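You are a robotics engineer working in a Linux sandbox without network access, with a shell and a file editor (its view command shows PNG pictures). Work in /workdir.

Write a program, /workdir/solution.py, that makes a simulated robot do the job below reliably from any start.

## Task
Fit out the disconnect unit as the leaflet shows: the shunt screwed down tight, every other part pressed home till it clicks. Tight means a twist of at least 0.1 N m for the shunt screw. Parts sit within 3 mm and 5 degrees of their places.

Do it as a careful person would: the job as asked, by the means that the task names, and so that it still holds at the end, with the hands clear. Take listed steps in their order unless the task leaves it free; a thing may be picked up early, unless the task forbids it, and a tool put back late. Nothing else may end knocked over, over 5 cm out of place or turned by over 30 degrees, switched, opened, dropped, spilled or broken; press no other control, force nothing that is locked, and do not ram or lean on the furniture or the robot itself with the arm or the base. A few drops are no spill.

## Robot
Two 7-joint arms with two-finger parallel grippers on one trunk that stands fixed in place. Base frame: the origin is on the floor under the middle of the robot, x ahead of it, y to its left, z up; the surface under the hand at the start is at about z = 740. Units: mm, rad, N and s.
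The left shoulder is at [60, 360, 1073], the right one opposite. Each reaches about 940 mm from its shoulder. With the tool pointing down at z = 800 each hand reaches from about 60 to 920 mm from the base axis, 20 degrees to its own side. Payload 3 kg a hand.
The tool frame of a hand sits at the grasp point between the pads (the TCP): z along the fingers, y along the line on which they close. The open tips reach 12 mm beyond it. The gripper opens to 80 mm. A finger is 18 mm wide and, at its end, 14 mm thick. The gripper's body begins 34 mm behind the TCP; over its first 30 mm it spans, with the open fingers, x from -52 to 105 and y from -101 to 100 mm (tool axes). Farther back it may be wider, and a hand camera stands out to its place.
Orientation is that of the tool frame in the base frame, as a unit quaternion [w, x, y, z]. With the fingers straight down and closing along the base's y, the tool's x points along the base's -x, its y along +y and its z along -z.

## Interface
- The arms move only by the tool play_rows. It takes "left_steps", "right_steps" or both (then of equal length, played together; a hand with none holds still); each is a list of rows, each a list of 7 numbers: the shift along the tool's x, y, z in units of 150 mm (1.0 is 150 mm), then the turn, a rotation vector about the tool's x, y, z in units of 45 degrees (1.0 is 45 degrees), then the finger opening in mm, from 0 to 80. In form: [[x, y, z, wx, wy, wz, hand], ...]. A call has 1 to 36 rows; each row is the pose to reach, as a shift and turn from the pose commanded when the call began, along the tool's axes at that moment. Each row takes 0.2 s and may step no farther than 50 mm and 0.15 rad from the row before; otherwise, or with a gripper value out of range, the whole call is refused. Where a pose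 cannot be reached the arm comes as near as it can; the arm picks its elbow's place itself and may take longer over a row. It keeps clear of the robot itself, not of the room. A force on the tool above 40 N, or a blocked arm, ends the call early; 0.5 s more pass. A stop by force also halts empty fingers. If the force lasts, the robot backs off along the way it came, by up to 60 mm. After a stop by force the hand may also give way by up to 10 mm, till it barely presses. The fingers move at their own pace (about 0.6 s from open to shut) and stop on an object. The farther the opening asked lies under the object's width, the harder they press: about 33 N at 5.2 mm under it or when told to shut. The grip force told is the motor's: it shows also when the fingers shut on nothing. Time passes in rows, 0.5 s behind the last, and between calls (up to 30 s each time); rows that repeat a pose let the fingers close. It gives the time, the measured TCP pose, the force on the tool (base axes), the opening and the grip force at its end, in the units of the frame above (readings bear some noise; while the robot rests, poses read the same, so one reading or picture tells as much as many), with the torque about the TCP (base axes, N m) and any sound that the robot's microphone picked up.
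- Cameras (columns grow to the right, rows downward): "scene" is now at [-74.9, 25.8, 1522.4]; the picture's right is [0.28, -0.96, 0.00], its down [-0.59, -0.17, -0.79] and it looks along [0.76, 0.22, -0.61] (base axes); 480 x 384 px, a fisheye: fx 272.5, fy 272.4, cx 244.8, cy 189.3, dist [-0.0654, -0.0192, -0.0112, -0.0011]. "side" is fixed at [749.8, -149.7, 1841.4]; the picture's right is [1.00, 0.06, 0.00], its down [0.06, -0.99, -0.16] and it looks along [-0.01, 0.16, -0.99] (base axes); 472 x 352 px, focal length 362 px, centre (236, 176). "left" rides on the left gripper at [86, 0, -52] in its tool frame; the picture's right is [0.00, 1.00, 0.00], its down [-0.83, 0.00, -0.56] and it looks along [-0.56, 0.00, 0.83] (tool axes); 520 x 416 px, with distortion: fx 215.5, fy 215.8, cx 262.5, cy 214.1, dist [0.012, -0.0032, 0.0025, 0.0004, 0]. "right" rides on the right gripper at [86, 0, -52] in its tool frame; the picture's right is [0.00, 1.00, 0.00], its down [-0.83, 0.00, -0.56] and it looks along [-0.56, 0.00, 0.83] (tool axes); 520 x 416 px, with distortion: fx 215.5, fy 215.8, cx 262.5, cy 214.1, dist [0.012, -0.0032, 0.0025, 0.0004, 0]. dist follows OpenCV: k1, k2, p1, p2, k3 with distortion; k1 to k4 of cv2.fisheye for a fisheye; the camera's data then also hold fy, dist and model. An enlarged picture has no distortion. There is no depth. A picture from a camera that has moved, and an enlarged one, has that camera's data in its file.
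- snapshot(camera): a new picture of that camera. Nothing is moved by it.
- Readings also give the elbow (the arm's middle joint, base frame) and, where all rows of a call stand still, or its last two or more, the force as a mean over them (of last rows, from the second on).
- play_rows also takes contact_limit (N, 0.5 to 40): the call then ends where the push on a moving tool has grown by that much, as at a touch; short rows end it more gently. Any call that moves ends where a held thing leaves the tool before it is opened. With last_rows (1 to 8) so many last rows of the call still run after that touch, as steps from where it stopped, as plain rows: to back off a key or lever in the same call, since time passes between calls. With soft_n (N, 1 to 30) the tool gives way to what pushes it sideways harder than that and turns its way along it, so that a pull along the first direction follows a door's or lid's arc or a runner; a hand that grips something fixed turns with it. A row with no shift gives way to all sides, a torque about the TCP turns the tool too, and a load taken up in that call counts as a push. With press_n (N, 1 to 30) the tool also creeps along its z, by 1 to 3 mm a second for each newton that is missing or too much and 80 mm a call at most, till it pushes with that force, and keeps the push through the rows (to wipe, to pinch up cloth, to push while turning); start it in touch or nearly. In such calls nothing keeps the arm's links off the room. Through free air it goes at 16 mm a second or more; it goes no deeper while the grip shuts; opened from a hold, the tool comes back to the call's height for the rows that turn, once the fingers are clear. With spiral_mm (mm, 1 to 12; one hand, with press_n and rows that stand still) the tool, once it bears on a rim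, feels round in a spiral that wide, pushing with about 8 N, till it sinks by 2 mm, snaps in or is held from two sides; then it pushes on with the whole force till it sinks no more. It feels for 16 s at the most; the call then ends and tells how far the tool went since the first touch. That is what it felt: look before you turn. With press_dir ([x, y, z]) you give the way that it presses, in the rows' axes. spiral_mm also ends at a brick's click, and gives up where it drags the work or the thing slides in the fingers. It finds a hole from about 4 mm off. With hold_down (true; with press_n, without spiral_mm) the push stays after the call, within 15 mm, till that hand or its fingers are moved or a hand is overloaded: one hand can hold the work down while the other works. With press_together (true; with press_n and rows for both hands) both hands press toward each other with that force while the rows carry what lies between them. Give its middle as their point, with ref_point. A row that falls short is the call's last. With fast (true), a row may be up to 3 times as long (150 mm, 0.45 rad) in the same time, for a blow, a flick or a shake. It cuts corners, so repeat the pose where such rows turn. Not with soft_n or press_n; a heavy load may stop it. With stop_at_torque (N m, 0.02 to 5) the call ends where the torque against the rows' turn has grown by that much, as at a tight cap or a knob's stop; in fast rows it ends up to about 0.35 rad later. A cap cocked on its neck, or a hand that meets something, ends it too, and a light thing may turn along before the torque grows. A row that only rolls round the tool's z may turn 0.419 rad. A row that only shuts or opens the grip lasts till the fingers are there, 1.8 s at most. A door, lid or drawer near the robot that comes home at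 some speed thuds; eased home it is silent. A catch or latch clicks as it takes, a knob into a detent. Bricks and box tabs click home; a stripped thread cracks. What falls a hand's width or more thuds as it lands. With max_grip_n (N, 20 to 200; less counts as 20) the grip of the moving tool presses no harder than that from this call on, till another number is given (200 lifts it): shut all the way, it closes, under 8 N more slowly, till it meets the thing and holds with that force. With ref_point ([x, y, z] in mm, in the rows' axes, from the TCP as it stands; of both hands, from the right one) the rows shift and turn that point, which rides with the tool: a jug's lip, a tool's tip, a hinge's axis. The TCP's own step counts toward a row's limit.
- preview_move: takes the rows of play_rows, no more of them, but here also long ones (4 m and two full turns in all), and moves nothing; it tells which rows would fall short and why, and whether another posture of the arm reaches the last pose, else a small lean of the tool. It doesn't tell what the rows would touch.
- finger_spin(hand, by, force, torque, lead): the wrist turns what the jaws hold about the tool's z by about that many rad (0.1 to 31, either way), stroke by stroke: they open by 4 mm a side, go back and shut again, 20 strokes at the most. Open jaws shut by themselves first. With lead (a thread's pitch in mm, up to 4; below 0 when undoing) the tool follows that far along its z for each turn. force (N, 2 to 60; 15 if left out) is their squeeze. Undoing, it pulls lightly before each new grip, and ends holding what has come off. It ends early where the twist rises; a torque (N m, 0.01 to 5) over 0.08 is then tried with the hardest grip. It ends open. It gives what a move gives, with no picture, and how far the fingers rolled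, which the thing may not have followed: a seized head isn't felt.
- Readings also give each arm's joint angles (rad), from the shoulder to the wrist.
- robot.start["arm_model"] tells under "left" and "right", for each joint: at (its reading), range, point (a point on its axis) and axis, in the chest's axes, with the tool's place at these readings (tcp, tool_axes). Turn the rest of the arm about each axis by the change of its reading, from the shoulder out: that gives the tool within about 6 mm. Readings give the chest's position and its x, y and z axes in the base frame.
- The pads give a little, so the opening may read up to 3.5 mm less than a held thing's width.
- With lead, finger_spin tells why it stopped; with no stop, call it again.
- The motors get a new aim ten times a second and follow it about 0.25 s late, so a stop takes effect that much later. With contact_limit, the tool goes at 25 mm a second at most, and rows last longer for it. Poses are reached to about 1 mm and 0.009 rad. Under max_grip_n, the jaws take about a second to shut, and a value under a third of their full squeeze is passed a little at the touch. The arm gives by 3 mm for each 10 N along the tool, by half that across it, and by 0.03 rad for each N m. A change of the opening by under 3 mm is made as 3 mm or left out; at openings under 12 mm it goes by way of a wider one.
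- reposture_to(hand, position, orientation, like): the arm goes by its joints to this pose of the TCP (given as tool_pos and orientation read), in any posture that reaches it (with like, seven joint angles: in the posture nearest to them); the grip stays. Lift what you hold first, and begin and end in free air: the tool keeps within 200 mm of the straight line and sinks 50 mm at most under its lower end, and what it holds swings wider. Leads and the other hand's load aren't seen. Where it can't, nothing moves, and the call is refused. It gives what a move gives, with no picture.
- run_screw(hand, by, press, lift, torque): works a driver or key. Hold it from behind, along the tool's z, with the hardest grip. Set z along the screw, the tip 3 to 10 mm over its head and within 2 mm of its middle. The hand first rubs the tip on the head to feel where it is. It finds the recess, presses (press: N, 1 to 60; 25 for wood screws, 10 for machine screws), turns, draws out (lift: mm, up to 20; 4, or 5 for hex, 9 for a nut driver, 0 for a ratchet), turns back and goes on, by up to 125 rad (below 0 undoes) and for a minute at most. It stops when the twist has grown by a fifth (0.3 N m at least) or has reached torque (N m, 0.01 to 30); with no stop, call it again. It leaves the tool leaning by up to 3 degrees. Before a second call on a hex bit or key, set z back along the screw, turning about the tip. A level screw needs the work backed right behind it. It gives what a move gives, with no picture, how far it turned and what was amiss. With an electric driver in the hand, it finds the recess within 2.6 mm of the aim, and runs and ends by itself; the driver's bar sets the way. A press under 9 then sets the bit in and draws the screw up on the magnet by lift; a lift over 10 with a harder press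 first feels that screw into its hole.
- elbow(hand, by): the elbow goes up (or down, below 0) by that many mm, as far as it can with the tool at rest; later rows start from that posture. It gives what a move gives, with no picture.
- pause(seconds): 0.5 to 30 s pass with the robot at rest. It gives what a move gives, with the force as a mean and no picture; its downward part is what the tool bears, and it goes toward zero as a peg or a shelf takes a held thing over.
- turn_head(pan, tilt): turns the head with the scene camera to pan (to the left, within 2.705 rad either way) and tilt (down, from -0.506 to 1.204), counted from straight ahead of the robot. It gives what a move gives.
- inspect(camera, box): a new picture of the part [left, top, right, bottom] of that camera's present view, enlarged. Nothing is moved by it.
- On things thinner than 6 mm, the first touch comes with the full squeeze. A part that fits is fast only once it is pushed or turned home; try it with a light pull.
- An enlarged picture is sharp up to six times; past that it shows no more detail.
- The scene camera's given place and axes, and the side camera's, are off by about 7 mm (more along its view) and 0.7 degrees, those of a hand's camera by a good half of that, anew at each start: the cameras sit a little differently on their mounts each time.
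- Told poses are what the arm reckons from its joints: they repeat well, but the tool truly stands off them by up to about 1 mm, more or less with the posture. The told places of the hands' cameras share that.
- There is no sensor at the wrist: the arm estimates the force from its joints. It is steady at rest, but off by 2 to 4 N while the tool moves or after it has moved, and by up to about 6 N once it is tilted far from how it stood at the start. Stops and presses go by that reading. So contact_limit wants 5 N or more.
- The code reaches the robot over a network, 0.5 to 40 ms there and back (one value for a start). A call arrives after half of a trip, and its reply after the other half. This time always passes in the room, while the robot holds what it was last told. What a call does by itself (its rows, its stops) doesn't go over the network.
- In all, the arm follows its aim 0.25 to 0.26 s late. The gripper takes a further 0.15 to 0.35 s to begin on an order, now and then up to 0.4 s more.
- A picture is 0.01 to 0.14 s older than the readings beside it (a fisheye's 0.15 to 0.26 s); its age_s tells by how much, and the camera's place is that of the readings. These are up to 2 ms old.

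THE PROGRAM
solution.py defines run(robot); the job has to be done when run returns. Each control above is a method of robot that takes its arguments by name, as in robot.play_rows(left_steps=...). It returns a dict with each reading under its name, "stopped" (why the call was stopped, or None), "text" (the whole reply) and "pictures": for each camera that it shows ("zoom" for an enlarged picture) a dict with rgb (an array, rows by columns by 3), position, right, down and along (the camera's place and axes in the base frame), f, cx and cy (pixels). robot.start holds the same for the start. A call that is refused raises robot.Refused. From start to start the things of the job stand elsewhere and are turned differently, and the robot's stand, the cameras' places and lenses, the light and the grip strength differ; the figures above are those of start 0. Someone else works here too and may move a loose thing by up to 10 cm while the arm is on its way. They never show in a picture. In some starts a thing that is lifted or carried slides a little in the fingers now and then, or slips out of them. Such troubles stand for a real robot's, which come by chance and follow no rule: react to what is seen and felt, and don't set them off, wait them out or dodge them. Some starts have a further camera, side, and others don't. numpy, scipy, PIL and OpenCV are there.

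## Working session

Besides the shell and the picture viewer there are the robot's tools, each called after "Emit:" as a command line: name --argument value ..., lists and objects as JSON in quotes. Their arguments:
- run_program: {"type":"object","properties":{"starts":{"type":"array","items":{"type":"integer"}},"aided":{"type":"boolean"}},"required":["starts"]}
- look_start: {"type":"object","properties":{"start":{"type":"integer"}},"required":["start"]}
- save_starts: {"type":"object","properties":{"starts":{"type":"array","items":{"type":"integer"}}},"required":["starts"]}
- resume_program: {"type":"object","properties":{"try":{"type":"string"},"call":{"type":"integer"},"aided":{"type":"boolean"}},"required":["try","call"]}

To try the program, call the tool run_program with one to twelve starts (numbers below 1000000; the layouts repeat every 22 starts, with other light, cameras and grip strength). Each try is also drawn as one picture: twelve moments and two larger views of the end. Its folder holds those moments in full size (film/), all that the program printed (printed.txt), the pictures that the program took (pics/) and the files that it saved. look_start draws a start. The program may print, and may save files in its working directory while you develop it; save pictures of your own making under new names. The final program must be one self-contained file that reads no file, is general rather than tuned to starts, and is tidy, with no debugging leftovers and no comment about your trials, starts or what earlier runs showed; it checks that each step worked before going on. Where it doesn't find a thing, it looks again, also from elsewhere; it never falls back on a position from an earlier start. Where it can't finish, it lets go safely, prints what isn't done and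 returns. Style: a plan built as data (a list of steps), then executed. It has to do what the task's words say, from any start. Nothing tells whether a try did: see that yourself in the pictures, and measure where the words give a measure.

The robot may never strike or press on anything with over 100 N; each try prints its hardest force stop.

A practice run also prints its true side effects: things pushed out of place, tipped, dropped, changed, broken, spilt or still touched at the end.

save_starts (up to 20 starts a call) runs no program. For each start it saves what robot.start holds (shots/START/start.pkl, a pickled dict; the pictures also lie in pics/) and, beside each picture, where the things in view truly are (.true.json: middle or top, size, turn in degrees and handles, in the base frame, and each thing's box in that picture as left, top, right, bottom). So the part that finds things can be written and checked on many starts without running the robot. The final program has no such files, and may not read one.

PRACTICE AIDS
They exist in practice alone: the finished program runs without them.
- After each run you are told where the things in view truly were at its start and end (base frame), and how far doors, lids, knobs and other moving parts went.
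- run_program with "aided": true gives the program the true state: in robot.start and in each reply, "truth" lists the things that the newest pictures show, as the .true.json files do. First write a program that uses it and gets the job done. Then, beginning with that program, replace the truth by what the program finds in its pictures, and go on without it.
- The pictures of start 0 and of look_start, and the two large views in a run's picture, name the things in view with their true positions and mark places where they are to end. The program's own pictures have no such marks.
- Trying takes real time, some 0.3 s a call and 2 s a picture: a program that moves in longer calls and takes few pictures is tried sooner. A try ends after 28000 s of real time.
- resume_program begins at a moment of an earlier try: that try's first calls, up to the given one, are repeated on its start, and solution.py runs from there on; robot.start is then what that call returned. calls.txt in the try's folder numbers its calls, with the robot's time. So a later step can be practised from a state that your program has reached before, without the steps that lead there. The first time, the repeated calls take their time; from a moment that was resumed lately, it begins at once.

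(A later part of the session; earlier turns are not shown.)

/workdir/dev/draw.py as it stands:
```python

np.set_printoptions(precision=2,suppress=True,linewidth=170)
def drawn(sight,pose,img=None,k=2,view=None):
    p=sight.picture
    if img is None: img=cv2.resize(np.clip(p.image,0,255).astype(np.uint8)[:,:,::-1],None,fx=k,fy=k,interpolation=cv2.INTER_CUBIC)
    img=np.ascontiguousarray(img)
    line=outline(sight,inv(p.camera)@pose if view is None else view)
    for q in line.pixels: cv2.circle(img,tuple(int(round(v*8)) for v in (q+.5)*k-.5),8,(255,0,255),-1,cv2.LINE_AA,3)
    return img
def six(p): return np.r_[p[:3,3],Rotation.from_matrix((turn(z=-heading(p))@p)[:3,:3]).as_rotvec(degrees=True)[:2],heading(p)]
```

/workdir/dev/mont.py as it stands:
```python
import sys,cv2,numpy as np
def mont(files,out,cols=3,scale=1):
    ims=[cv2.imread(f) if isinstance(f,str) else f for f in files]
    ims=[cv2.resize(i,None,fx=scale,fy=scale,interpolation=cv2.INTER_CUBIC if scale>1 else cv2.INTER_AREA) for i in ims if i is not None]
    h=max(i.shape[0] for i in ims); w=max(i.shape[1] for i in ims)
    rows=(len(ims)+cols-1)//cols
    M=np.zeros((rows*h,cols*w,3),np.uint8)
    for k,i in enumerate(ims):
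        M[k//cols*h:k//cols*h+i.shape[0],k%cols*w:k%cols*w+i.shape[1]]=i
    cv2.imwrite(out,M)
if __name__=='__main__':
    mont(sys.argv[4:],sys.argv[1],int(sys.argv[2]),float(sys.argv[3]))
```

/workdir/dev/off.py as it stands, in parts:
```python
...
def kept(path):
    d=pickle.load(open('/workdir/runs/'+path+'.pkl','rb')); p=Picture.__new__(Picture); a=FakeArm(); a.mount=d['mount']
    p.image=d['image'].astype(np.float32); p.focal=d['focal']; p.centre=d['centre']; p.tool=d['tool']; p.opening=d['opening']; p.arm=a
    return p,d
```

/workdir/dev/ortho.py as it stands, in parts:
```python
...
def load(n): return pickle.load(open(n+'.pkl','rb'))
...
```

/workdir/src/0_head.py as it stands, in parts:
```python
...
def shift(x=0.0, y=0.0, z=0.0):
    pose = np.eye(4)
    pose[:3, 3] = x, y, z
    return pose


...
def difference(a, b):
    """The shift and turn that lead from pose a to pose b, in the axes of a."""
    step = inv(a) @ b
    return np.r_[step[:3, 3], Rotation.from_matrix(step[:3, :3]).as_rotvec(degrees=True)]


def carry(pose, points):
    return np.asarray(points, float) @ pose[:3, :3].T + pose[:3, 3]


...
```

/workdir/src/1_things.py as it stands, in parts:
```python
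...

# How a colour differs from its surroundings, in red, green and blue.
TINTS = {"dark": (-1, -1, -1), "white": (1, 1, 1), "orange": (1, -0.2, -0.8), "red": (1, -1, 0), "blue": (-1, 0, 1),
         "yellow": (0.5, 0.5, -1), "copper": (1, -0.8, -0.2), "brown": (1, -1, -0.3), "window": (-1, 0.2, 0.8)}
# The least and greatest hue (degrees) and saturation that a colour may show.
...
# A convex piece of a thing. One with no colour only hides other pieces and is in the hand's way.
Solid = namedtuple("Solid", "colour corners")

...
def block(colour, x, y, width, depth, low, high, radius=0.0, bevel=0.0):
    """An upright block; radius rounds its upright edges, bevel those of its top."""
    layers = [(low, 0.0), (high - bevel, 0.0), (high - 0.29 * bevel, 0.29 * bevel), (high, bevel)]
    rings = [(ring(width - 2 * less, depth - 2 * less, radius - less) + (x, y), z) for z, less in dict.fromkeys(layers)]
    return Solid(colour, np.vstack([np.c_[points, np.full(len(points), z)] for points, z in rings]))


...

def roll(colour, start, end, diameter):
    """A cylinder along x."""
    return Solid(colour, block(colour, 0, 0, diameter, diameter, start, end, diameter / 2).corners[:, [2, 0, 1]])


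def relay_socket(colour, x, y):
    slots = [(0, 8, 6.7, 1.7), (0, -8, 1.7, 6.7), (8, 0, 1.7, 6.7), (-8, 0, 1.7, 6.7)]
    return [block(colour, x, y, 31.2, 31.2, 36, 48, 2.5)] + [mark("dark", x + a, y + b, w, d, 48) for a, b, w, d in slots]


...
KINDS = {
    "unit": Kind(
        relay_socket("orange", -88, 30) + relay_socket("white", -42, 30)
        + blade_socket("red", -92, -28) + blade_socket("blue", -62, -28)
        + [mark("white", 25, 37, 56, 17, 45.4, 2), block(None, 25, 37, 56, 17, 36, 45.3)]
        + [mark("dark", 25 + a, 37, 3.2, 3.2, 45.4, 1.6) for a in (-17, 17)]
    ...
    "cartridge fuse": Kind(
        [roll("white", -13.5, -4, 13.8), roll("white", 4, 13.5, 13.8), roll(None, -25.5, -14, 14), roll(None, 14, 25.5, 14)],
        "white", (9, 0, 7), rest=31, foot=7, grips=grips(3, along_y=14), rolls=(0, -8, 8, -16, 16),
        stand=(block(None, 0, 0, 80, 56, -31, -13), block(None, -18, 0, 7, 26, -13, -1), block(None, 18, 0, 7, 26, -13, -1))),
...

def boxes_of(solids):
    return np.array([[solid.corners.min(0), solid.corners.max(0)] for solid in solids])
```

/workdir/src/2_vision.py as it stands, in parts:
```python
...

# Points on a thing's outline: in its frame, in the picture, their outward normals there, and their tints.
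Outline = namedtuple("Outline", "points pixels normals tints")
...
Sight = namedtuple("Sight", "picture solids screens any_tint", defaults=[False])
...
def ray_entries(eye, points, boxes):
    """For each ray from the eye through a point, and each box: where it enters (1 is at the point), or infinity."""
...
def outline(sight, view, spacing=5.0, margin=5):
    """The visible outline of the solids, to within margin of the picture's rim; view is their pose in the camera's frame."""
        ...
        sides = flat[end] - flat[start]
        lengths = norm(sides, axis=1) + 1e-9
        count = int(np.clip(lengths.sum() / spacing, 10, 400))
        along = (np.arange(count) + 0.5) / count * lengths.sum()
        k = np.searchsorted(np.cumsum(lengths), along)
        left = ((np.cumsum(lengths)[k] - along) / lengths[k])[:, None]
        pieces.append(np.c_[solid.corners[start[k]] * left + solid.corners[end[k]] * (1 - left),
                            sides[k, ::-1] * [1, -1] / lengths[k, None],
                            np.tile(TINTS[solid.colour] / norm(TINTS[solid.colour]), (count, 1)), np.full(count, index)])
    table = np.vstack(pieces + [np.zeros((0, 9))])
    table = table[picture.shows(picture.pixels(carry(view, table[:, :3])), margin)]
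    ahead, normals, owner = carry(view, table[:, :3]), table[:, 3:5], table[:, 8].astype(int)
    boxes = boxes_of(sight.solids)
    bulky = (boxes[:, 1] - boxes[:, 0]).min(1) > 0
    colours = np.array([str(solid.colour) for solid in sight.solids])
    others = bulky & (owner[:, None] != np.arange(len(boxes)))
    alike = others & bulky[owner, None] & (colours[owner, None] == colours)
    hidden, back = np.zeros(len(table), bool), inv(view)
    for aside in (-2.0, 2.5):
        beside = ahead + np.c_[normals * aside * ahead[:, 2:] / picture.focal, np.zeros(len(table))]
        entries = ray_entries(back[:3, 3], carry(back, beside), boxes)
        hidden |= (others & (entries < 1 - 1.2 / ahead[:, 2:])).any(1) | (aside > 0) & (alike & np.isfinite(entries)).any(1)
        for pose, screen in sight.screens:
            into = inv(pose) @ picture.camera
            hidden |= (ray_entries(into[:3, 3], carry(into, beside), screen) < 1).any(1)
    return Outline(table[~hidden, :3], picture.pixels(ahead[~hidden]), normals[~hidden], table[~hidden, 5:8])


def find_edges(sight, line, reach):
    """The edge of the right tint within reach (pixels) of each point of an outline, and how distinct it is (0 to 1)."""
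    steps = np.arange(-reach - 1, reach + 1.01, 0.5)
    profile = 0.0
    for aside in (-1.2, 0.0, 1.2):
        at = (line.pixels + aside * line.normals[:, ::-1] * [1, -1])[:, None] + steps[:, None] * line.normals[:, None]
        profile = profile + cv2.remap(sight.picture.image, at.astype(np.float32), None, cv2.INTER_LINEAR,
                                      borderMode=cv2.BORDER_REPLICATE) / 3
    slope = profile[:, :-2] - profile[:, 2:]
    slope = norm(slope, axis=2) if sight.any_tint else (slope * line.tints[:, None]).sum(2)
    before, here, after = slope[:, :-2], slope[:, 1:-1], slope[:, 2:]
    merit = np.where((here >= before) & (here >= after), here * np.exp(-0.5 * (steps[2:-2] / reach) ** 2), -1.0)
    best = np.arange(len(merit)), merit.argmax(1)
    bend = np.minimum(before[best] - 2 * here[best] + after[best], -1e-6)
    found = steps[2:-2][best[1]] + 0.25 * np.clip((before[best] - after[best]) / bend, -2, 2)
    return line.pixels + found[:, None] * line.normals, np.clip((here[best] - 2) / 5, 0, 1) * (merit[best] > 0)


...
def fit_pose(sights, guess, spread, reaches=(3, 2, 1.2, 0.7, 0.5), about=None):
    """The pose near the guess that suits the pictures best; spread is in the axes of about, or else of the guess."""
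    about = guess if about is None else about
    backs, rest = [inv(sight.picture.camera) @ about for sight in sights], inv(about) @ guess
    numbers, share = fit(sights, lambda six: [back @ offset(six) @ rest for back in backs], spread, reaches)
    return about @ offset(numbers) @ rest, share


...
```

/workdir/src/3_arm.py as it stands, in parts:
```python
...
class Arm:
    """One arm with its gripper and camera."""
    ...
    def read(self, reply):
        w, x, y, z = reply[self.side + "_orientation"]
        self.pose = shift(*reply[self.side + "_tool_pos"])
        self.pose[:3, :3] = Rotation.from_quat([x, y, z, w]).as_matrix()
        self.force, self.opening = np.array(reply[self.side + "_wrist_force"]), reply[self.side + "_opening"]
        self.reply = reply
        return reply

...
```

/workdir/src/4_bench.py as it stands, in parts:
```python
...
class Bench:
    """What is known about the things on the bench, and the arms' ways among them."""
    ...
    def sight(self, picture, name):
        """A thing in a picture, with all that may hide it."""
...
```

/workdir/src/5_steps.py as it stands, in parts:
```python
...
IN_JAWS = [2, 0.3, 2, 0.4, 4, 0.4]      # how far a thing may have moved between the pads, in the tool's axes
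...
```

View /workdir/view/a.png

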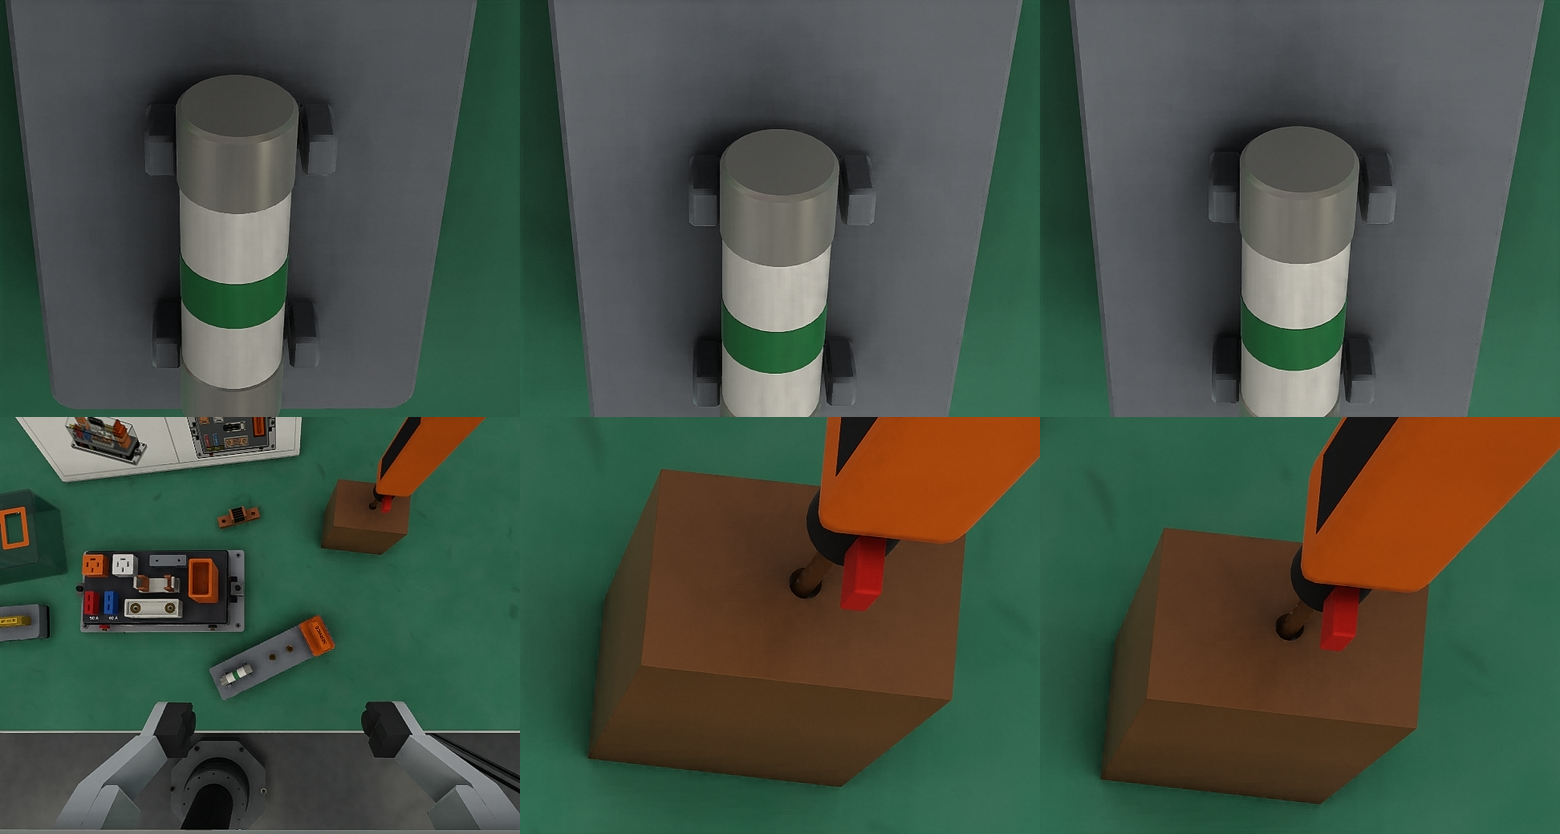

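View /workdir/view/b.png

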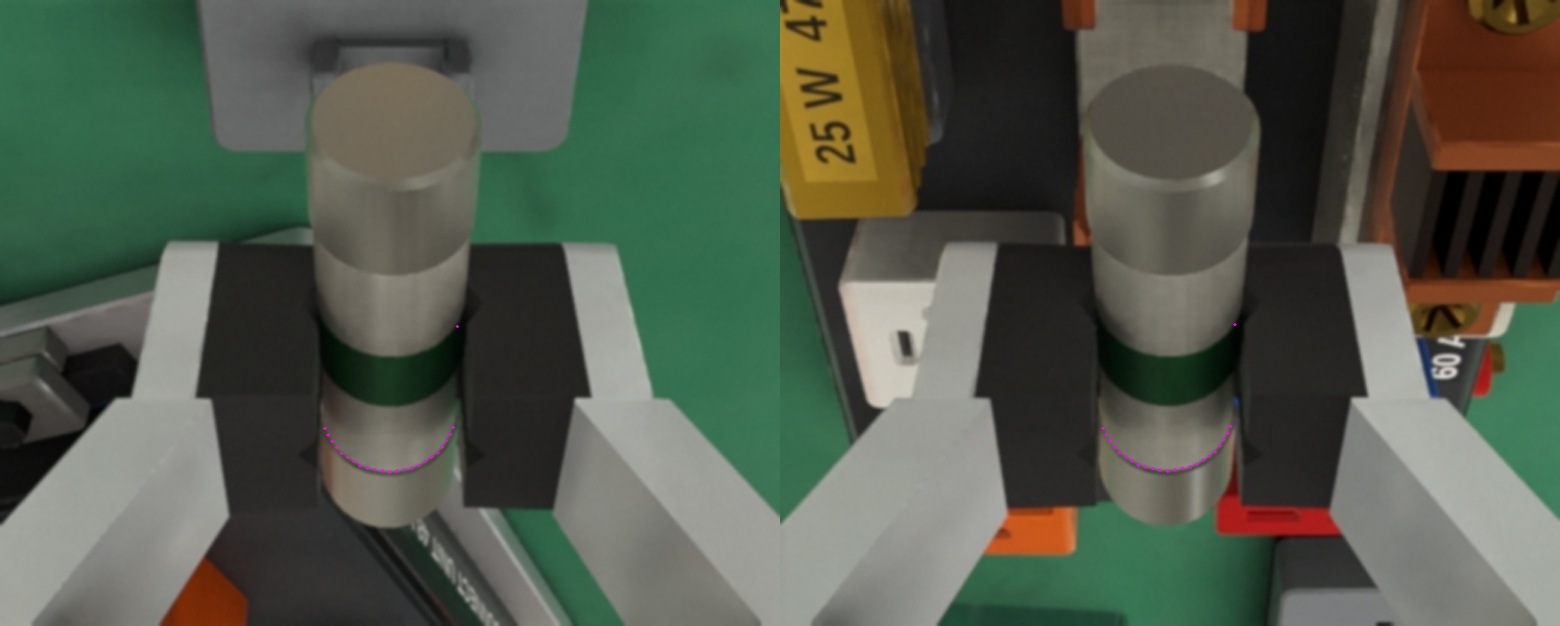

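```bash
cd /workdir && for r in runs/021_start2 runs/022_start2 runs/023_start*; do echo $r; grep -E "^in hand" $r/trace.txt | python3 -c "
import sys,re,numpy as np
o=[]
for l in sys.stdin:
    m=re.match(r'in hand (.*?) \[(.*)\] (\S+) (k\d+)',l); d=np.array(m[2].split(),float)
    big=np.linalg.norm(d[:3])>0.8 or np.linalg.norm(d[3:])>2
    o.append(m[1][:5]+':'+m[3]+(str(np.round(d,1).tolist()).replace(' ','')+m[4] if big else ''))
print(' '.join(o[:36]))"; done
```

```text
runs/021_start2
drive:0.98 drive:0.97 drive:0.98 drive:0.98 drive:0.96 drive:0.94 resis:0.96[1.1,-0.2,-0.8,0.0,0.4,-0.1]k011 resis:0.92 resis:0.72[1.9,-0.3,-0.9,0.1,-1.2,-0.3]k014 resis:0.92 resis:0.91 cartr:0.96 cartr:0.91 cartr:0.96[-0.4,0.0,-1.3,-0.0,-2.1,0.0]k021 white:0.79 white:0.79 white:0.96 orang:0.95 orang:1.0 orang:0.87 blue :0.85[-0.0,0.0,-1.0,-0.0,-0.1,0.0]k030 blue :0.71 blue :0.6 red f:1.0[0.7,0.2,-0.4,0.2,-0.2,0.0]k034 red f:1.0 red f:0.66[0.6,0.0,-0.6,-0.0,-0.5,0.0]k037 cover:0.82[0.5,-0.1,-0.9,-0.0,-0.0,-0.1]k038 cover:0.84 cover:0.81 servi:0.96[0.6,0.3,0.5,-0.1,-0.9,0.0]k042 servi:0.89 servi:0.77
runs/022_start2
resis:0.96[1.0,-0.2,-0.7,0.0,0.5,-0.2]k001 resis:0.85 resis:0.83[0.1,-0.3,-0.8,0.0,0.1,-0.2]k004 resis:0.98
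runs/023_start3
shunt:0.15[-0.3,0.1,0.1,-0.1,2.1,-0.0]k001 shunt:0.19[0.6,-0.1,-0.1,0.0,2.5,0.0]k002 shunt:0.19 shunt:0.17 shunt:0.16 shunt:0.18 shunt:0.16 shunt:0.17
runs/023_start4
shunt:0.14 shunt:0.14 shunt:0.15 shunt:0.14 shunt:0.15[0.8,0.0,0.3,0.0,0.3,0.0]k007 shunt:0.17 shunt:0.18
runs/023_start5
shunt:0.98 shunt:0.99 screw:0.77[0.8,-0.0,-0.2,-0.0,1.4,-0.0]k004 screw:0.84[0.2,-0.2,-1.5,-0.0,2.2,-0.0]k005 screw:1.0[-0.0,0.0,-0.1,-0.1,-2.2,-0.0]k007 screw:0.98 drive:0.95 drive:0.98[0.8,0.4,-0.3,0.3,-0.3,0.0]k013 drive:0.98 drive:0.98 drive:0.98 drive:0.92 drive:0.96
runs/023_start6
shunt:0.89 shunt:1.0 screw:1.0[-0.6,-0.2,0.7,-0.0,-2.4,0.0]k004 screw:0.91 screw:0.91 screw:1.0 drive:0.81 drive:0.98 drive:0.97 drive:0.97 drive:0.97 drive:0.93 drive:0.82 resis:0.91[0.1,0.1,-0.8,-0.0,0.3,-0.0]k023 resis:0.94[0.5,-0.1,1.5,0.0,1.1,-0.2]k024
runs/023_start7
shunt:0.99 shunt:0.98 screw:0.97 screw:0.97 screw:0.78[-0.4,0.2,0.8,-0.1,-5.3,-0.0]k007 screw:0.77[1.2,0.3,-1.2,0.0,-1.2,0.0]k008 drive:0.95 drive:0.99 drive:0.99 drive:0.97 drive:0.97 drive:0.96 drive:0.95 resis:0.97[0.7,-0.1,-0.6,0.0,0.2,-0.1]k023 resis:0.9 resis:0.96[0.9,-0.2,-0.9,0.1,-0.0,-0.0]k026 resis:0.96 cartr:0.99 cartr:0.99 cartr:0.55[-1.2,0.0,-2.6,-0.0,-3.1,-0.0]k032 cartr:0.6
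runs/023_start8
shunt:0.9[-1.3,0.1,-0.1,-0.1,-0.3,-0.0]k001 shunt:0.74 screw:0.99[-0.4,-0.2,0.4,0.2,-2.8,0.0]k004 screw:0.84 screw:0.98[-0.3,0.0,0.4,-0.0,-2.1,-0.0]k007 screw:1.0 drive:0.96[0.5,-0.4,-0.6,-0.2,-0.0,0.0]k010 drive:0.97 drive:0.97 drive:0.97 drive:0.98 drive:0.96 drive:0.96 resis:0.99[0.8,-0.0,-0.6,0.0,0.4,-0.1]k023 resis:0.91 resis:0.71[1.5,-0.4,-0.3,0.0,-1.7,-0.3]k026 resis:1.0[-0.5,-0.1,-0.6,-0.0,2.0,-0.1]k027 cartr:1.0 cartr:0.98 cartr:0.95 cartr:0.85 cartr:0.85 cartr:0.91 cartr:0.8 cartr:0.96
```

```bash
cd /workdir && python3 - <<'E'
import re
p='src/1_things.py'; s=open(p).read()
s=s.replace('''        [roll("white", -13.5, -4, 13.8), roll("white", 4, 13.5, 13.8), roll(None, -25.5, -14, 14), roll(None, 14, 25.5, 14)],''',
'''        [roll("white", -13.5, -4, 13.6), roll("dark", -4, 4, 13.6), roll("white", 4, 13.5, 13.6),
         roll(None, -25.5, -13.5, 14), roll(None, 13.5, 25.5, 14)],''')
s=s.replace('''def boxes_of(solids):
    return np.array([[solid.corners.min(0), solid.corners.max(0)] for solid in solids])
''','''def boxes_of(solids, axes=np.eye(3)):
    """How far each solid reaches along the axes, either way."""
    return np.array([[along.min(0), along.max(0)] for along in (solid.corners @ axes.T for solid in solids)])
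''')
open(p,'w').write(s)
p='src/2_vision.py'; s=open(p).read()
s=s.replace('''# Points on a thing's outline''','''# Axes that box in a cylinder along x closely.
ROUND_AXES = np.array([[1, 0, 0]] + [[0, np.cos(angle), np.sin(angle)] for angle in np.arange(8) * np.pi / 8])
# Points on a thing's outline''')
old=s[s.index("    boxes = boxes_of(sight.solids)\n"):s.index("        for pose, screen in sight.screens:")]
new='''    axes = ROUND_AXES if any(solid.round for solid in sight.solids) else np.eye(3)
    boxes = boxes_of(sight.solids, axes)
    bulky = (boxes[:, 1] - boxes[:, 0]).min(1) > 0
    colours = np.array([str(solid.colour) for solid in sight.solids])
    others = bulky & (owner[:, None] != np.arange(len(boxes)))
    hidden, back = np.zeros(len(table), bool), inv(view)
    for aside in (-2.0, 2.5):
        beside = ahead + np.c_[normals * aside * ahead[:, 2:] / picture.focal, np.zeros(len(table))]
        entries = np.where(others, ray_entries(axes @ back[:3, 3], carry(back, beside) @ axes.T, boxes), np.inf)
        first = entries.min(1)
        alike = bulky[owner] & (colours[owner] == colours[entries.argmin(1)]) & np.isfinite(first)
        hidden |= (first < 1 - 1.2 / ahead[:, 2]) | (aside > 0) & alike
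'''
s=s.replace(old,new)
open(p,'w').write(s)
p='src/1_things.py'; s=open(p).read()
s=s.replace('Solid = namedtuple("Solid", "colour corners")','Solid = namedtuple("Solid", "colour corners round", defaults=[False])')
s=s.replace('''diameter / 2).corners[:, [2, 0, 1]])''','''diameter / 2).corners[:, [2, 0, 1]], True)''')
open(p,'w').write(s)
E
cat > dev/o14.py <<'E'
from off import *
ims=[]
for k in ('023_start8/k029','023_start8/k030','023_start7/k032','021_start2/k021'):
    p,d=kept(k); s=Sight(p,KINDS['cartridge fuse'].solids,d['screens']); pads=p.tool@shift(z=2)
    pose,share=fit_pose([s],d['pose'],IN_JAWS,about=pads)
    print(k,difference(pads,pose@inv(d['pose'])@pads),share, 'in tool',(inv(p.tool)@pose)[:3,3], (inv(p.tool)@pose)[:3,0])
    ims.append(drawn(s,pose,k=1.5))
mont(ims,'/workdir/view/a.png',2,1)
E
cd dev && python3 o14.py
```

```text
023_start8/k029 [ 0.36 -0.01  0.01  0.   -1.22 -0.02] 0.8676470588235294 in tool [0.08 0.07 7.33] [-1.   -0.   -0.03]
023_start8/k030 [ 0.18 -0.    0.01  0.   -0.77 -0.02] 0.8303532283509395 in tool [-0.12  0.09  7.46] [-1.   -0.   -0.03]
023_start7/k032 [-0.28 -0.07 -0.2   0.02  0.61  0.  ] 0.4112778117172444 in tool [-2.54  0.16  8.64] [-1.   -0.   -0.05]
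021_start2/k021 [ 0.03 -0.   -0.01  0.   -0.38 -0.02] 0.8330658990286979 in tool [-0.77  0.13  4.12] [-1.   -0.01 -0.07]
```

View /workdir/view/a.png

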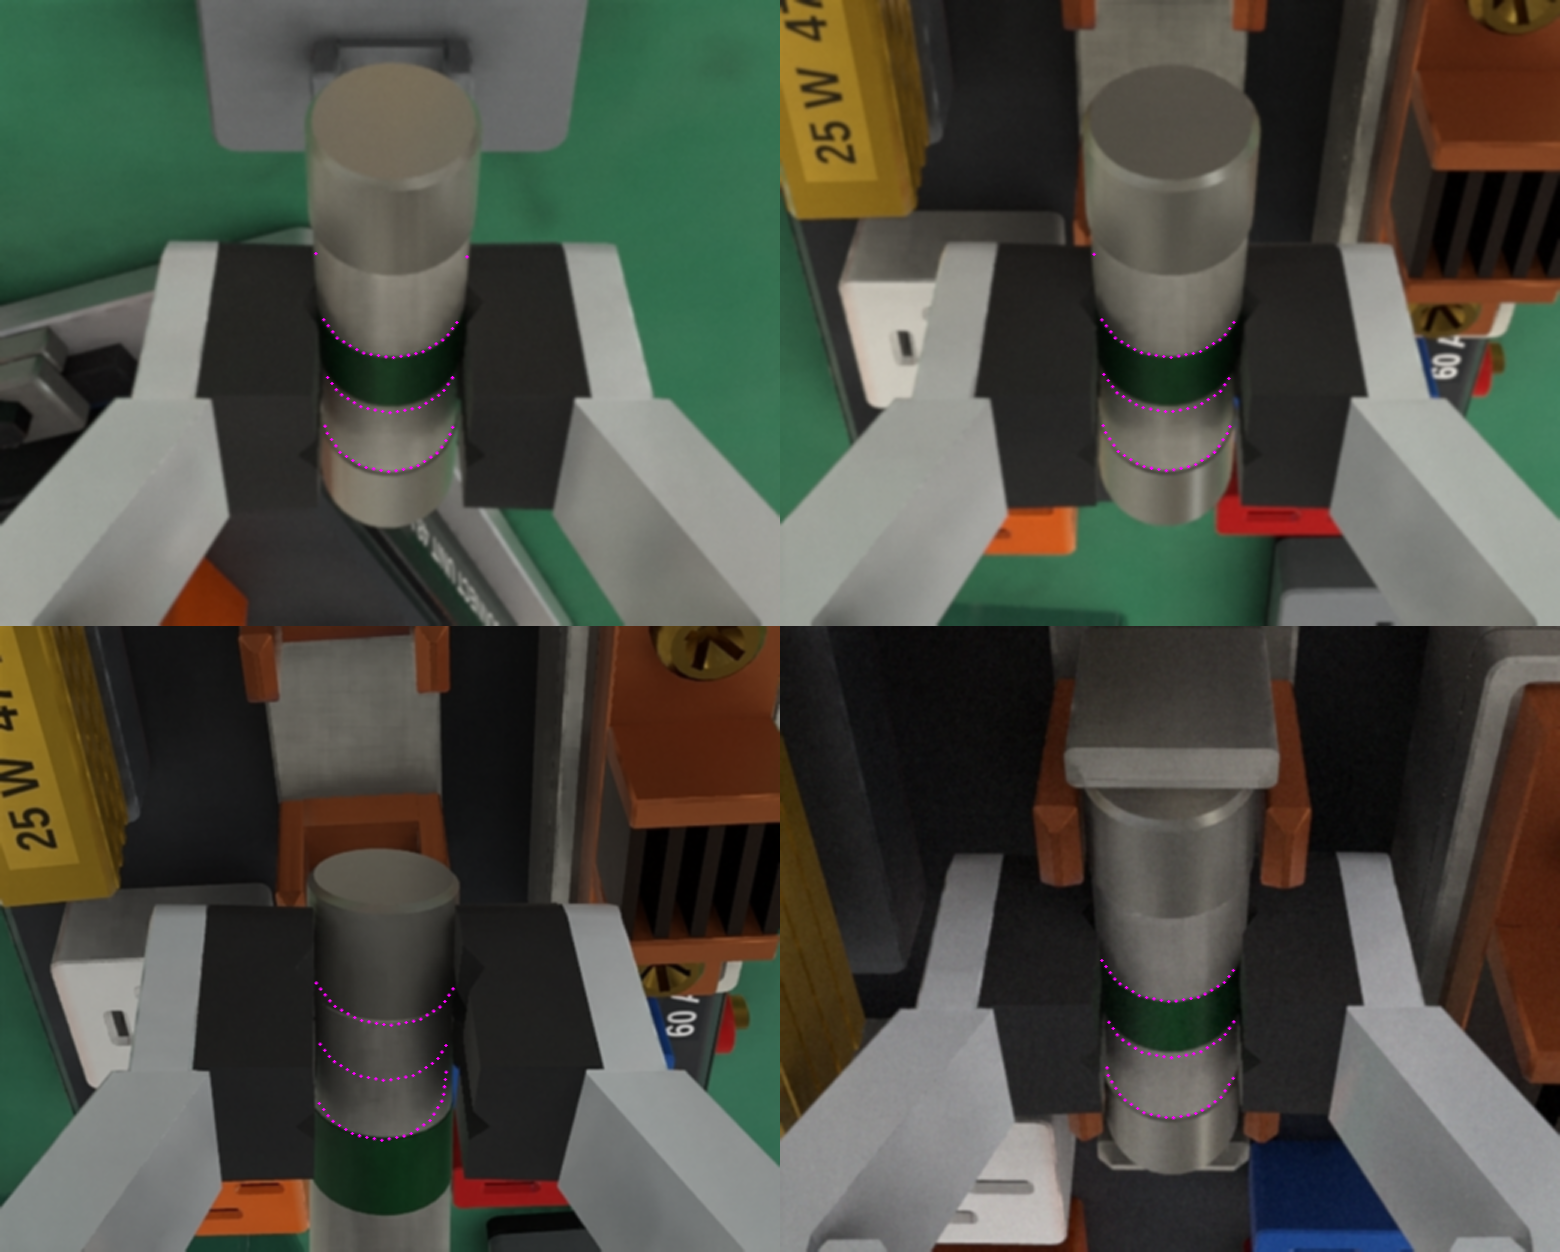

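```bash
cd /workdir && awk '/TROUBLE 1 the cartridge/{on=1} on' runs/023_start8/trace.txt | grep -E "^(in hand|lowered|pressed|TROUB)" | sed -E 's/ +/ /g; s/\[ /[/g' | cut -c1-150 | head -12; ls runs/023_start8/ | grep -v -E "^k" | tr '\n' ' '; python3 dev/mont.py view/a.png 2 1 runs/023_start8/k032.jpg runs/023_start8/k033.jpg; grep -E "STATE 8|STATE t1" runs/023_start8/trace.txt
```

```text
TROUBLE 1 the cartridge fuse has not clicked home at ['press_home'] call 294
in hand cartridge fuse [-0.12 0.04 0.23 -0.01 1. 0.01] 0.95 k032
in hand cartridge fuse [-0.2 -0. -0.02 0. 0.55 0. ] 0.85 k033
lowered [-0.07 0.42 8.08] [0.7 1.6 -1.7]
pressed cartridge fuse 12 {} [-0.12 0.45 6.48] [-1.4 1.8 12.1] 0
pressed cartridge fuse 24 {} [-0.04 1.44 4.68] [-2.4 2.5 23.9] 0
pressed cartridge fuse 30 {} [-0.01 1.47 4.68] [-4.5 1.4 31.5] 0
pressed cartridge fuse 30 {'spiral_mm': 2.5} [-0.34 1.54 4.58] [-0.2 1.4 1.1] 0
TROUBLE 2 the cartridge fuse has not clicked home at ['press_home'] call 308
in hand cartridge fuse [-0.19 -0.05 0.05 0.01 0.42 0.02] 0.85 k035
in hand cartridge fuse [-0.18 -0.01 0.01 0. 0.35 0.01] 0.91 k036
lowered [0.26 0.22 8.57] [0. 1.4 -0.8]
calls.txt film film.png pics printed.txt solution.py state_0.pkl state_1.pkl state_2.pkl state_3.pkl state_4.pkl state_5.pkl state_6.pkl state_7.pkl state_8.pkl state_t1.pkl state_t2.pkl state_t3.pkl state_t4.pkl trace.txt STATE 8 call 274 t 382.6
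STATE t1 call 294 t 419.8
```

View /workdir/view/a.png

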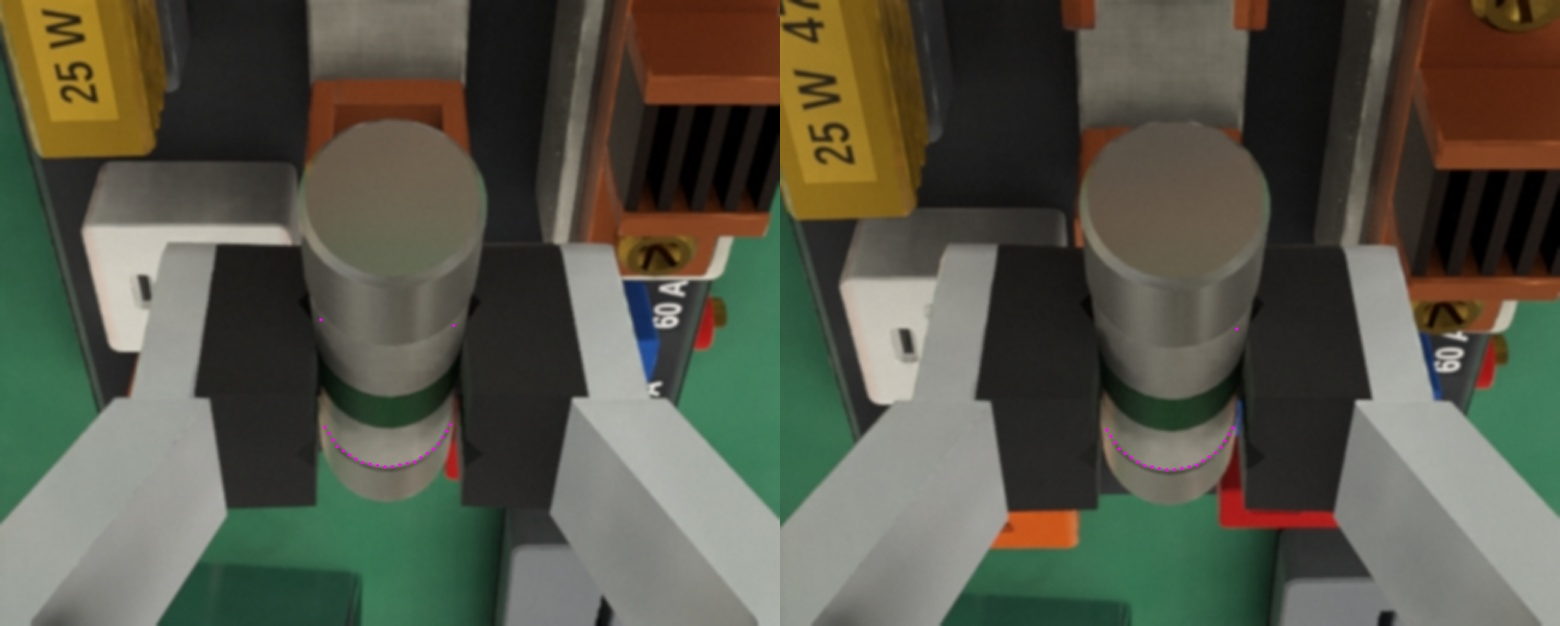

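```bash
cd /workdir && python3 - <<'E'
p='src/1_things.py'; s=open(p).read()
s=s.replace('''"window": (-1, 0.2, 0.8)}''','''"window": (-1, 0.2, 0.8),
         "metal": (0, 0, 0)}''')
s=s.replace("# How a colour differs from its surroundings, in red, green and blue.","# How a colour differs from its surroundings, in red, green and blue. Metal may differ in any way.")
s=s.replace("roll(None, -25.5, -13.5, 14), roll(None, 13.5, 25.5, 14)",'roll("metal", -25.5, -13.5, 14), roll("metal", 13.5, 25.5, 14)')
open(p,'w').write(s)
p='src/2_vision.py'; s=open(p).read()
s=s.replace("np.tile(TINTS[solid.colour] / norm(TINTS[solid.colour]), (count, 1))","np.tile(TINTS[solid.colour] / (norm(TINTS[solid.colour]) + 1e-9), (count, 1))")
s=s.replace("    slope = norm(slope, axis=2) if sight.any_tint else (slope * line.tints[:, None]).sum(2)\n",
"""    any_tint = sight.any_tint | ~line.tints.any(1, keepdims=True)
    slope = np.where(any_tint, norm(slope, axis=2), (slope * line.tints[:, None]).sum(2))
""")
open(p,'w').write(s)
E
cat > dev/o14.py <<'E'
from off import *
def solids(band,cap,half,dw,db):
    return [roll("white", -cap, -band, dw), roll("dark", -band, band, db), roll("white", band, cap, dw), roll("metal", -half, -cap, 14), roll("metal", cap, half, 14)]
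K=[kept(k) for k in ('023_start8/k029','023_start8/k030','021_start2/k018','021_start2/k019','021_start2/k021')]
print([d['what'][:20] for p,d in K])
def score(v,show=False):
    out=[];ims=[]
    for p,d in K:
        s=Sight(p,solids(*v),d['screens']); pads=p.tool@shift(z=2)
        pose,share=fit_pose([s],d['pose'],IN_JAWS,about=pads)
        line=outline(s,inv(p.camera)@pose); e,w=find_edges(s,line,5); m=((e-line.pixels)*line.normals).sum(1)
        out.append(np.mean(w/(1+(m/1.0)**2)))
        if show: print(share,'in tool',(inv(p.tool)@pose)[:3,3], (inv(p.tool)@pose)[:3,0]); ims.append(drawn(s,pose,k=1.2))
    if show: mont(ims,'/workdir/view/a.png',3,1)
    return np.mean(out)
v=np.array([3.5,13.5,25.2,13.6,13.6]); best=score(v)
for step in (0.3,0.15):
  for it in range(2):
    for i in range(5):
        for d in (step,-step):
            w=v.copy(); w[i]+=d; s=score(w)
            if s>best: best,v=s,w
print(v,best); score(v,True)
E
cd dev && python3 o14.py
```

```text
['in hand cartridge fu', 'in hand cartridge fu', 'in hand cartridge fu', 'in hand cartridge fu', 'in hand cartridge fu']
[ 3.8  14.4  24.3  13.45 13.45] 0.7000278138193482
0.9718945170489568 in tool [3.28 0.03 5.68] [-1.    0.   -0.01]
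0.9818717092523221 in tool [3.41 0.04 5.61] [-1.  0. -0.]
0.9618401911288267 in tool [2.72 0.1  4.1 ] [-1.   -0.   -0.01]
0.9748116764616459 in tool [2.75 0.1  4.06] [-1.   -0.   -0.01]
0.7696493517532622 in tool [0.09 0.17 3.84] [-1.   -0.01 -0.05]
```

View /workdir/view/a.png

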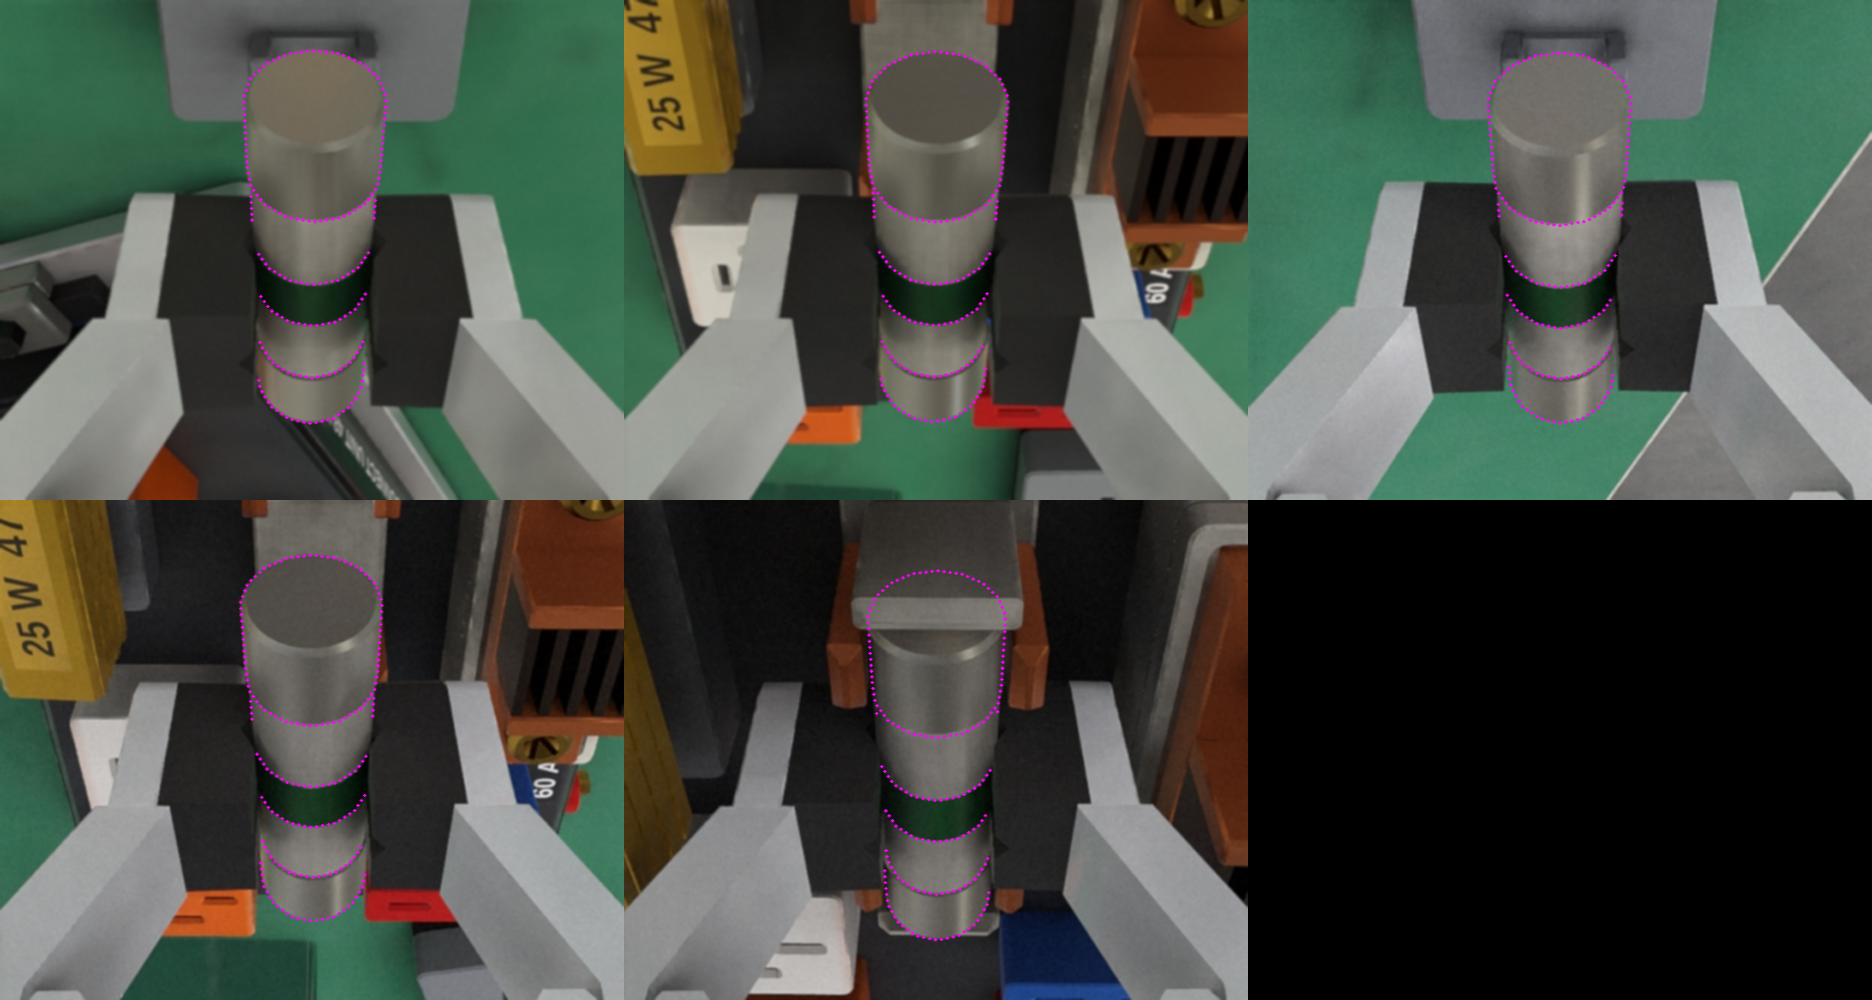

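```bash
cd /workdir && python3 - <<'E'
p='src/1_things.py'; s=open(p).read()
old=s[s.index("def roll(colour"):s.index("def relay_socket")]
new='''def roll(colour, start, end, diameter, bevel=0.0):
    """A cylinder along x; bevel rounds the rim at its end."""
    corners = block(colour, 0, 0, diameter, diameter, 0, abs(end - start), diameter / 2, bevel).corners[:, [2, 0, 1]]
    return Solid(colour, corners * [np.sign(end - start), 1, 1] + [start, 0, 0], True)


'''
s=s.replace(old,new); open(p,'w').write(s)
E
cd dev && sed -i 's/def solids(band,cap,half,dw,db):/def solids(band,cap,bev,dw,db):/; s/roll("metal", -half, -cap, 14), roll("metal", cap, half, 14)/roll("metal", -cap, -25.5, 14,bev), roll("metal", cap, 25.5, 14,bev)/; s/v=np.array(\[3.5,13.5,25.2,13.6,13.6\])/v=np.array([3.8,14.5,1,13.5,13.5])/; s/for step in (0.3,0.15)/for step in (0.3,0.15,0.08)/' o14.py && sed -i "s#,'021_start2/k021')#)#" o14.py && python3 o14.py
```

```text
['in hand cartridge fu', 'in hand cartridge fu', 'in hand cartridge fu', 'in hand cartridge fu']
[ 3.72 14.88  1.08 13.34 13.5 ] 0.7212232597414648
0.9656830028305733 in tool [2.51 0.04 6.09] [-1. -0.  0.]
0.9637466995026018 in tool [2.67 0.05 6.  ] [-1.  0.  0.]
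0.944535406352584 in tool [2.01 0.11 4.45] [-1. -0. -0.]
0.9759226256228507 in tool [2.05 0.1  4.4 ] [-1. -0. -0.]
```

```bash
cd /workdir && python3 - <<'E'
p='src/1_things.py'; s=open(p).read()
old=s[s.index('        [roll("white", -13.5'):s.index('        "white", (9, 0, 7), rest=31')]
new='''        [roll("dark", -3.7, 3.7, 13.5)] + [roll("white", 3.7 * way, 14.9 * way, 13.4) for way in (1, -1)]
        + [roll("metal", 14.9 * way, 25.5 * way, 14, 1.1) for way in (1, -1)],
'''
s=s.replace(old,new); open(p,'w').write(s)
E
cat >> dev/off.py <<'E'
def log(*a,**k): pass
class Refused(Exception): pass
def state(path):
    st=pickle.load(open('/workdir/runs/'+path+'.pkl','rb')); b=Bench.__new__(Bench); st.pop('n'); arms=st.pop('arms'); b.__dict__.update(st); b.arms={}
    for s,d in arms.items():
        a=Arm.__new__(Arm); a.__dict__.update(d); b.arms[s]=a
    return b
E
cat > dev/o15.py <<'E'
from off import *
b=state('023_start6/state_t1')
for n,p in b.poses.items(): print(n,six(p))
print({n:six(p[0])[[0,1,5]] for n,p in b.stands.items()})
E
cd dev && python3 o15.py
```

```text
unit [769.71 -50.52 740.5    0.01   0.05 -90.16]
block [ 937.92 -358.34  740.      0.      0.     85.96]
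cartridge fuse [1011.26   58.2   771.      0.      0.     70.59]
service plug [ 677.45 -429.51  766.8     0.      0.     85.14]
cover [849.61 287.6  740.     0.     0.   -81.05]
white relay [ 678.05  192.51  758.      0.      0.   -122.43]
orange relay [ 705.17  235.    758.      0.      0.   -122.54]
blue fuse [633.45 122.22 758.     0.     0.    57.68]
red fuse [651.95 151.25 758.     0.     0.    57.54]
shunt [732.69 -55.46 788.29   0.01   0.05 -90.16]
screw 1 [732.61 -81.47 794.47   0.01   0.05 -90.16]
screw 2 [732.76 -29.47 794.51   0.01   0.05 -90.16]
driver [ 932.71 -354.02  745.93   -0.01    0.     85.77]
resistor [806.63 -75.66 785.89   0.01   0.05 -90.16]
{'cartridge fuse': array([1011.26,   58.2 ,   70.59]), 'service plug': array([ 677.45, -429.51,   85.14]), 'screw 1': array([ 679.44, -378.32,    0.06]), 'screw 2': array([ 681.9 , -348.8 ,   -0.28]), 'resistor': array([607.02,  78.17,  58.06]), 'white relay': array([ 678.05,  192.51, -122.43]), 'orange relay': array([ 705.17,  235.  , -122.54]), 'blue fuse': array([633.45, 122.22,  57.68]), 'red fuse': array([651.95, 151.25,  57.54])}
```

```bash
cd /workdir && tail -5 runs/023_start5/trace.txt | cut -c1-200; ls runs/023_start5/pics/*.png | tail -2; python3 dev/mont.py view/a.png 3 1 $(ls runs/023_start5/pics/*.png | tail -2) $(ls runs/023_start5/film/* | tail -1); grep -h "^block" runs/02[123]*/trace.txt; grep -h "seen driver" runs/02[0123]*/trace.txt
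```

```text
  [169] 274.3 play_rows l  p[441.6, 421.8, 1088.0] F[0.5, -0.7, -0.3] o72.2 g0.1 
  [170] 275.0 play_rows l  p[440.1, 419.3, 1089.8] F[0.7, -0.1, -1.2] o72.2 g0.0 
in hand driver [-0.14  0.05  0.13 -0.03 -1.02  0.02] 0.92 k021
  [172] 278.7 play_rows r  p[960.4, -362.8, 1037.8] F[0.5, 1.7, -2.8] o42.2 g44.3 
in hand driver [ 0.03  0.    0.01 -0.03  0.02 -0.01] 0.96 k022
runs/023_start5/pics/202_zoom.png
runs/023_start5/pics/203_zoom.png
block [-0.49  5.   -0.69 -0.01 -0.03 -0.54]
block [ 3.94  5.5  -0.07 -0.01  0.   -0.19]
block [ 9.04  5.18  0.12 -0.   -0.   -0.3 ]
block [-2.93  3.02 -0.04  0.    0.04 -0.09]
seen driver [ 1.99  5.56  0.75 -0.28  0.02  0.1 ] tool [ 954.95 -359.92  951.08    0.01 -131.72  179.39] 42
seen driver [ 4.56  3.6   0.57 -0.32 -0.03 -0.14] tool [ 932.41 -353.47  951.24   -0.01 -146.68  175.82] 42
seen driver [ 9.06  5.56  1.21 -0.26 -0.08 -0.27] tool [ 871.7  -377.01  952.14   -0.01 -164.74  173.05] 42
seen driver [ 0.   -0.59  0.18 -0.07 -0.01  0.24] tool [ 872.13 -377.12  952.35   -0.01 -167.67  173.29] 42
seen driver [-2.3   3.23  0.72 -0.16  0.11 -0.16] tool [ 845.55 -372.87  951.71    0.01 -173.84  164.09] 42
```

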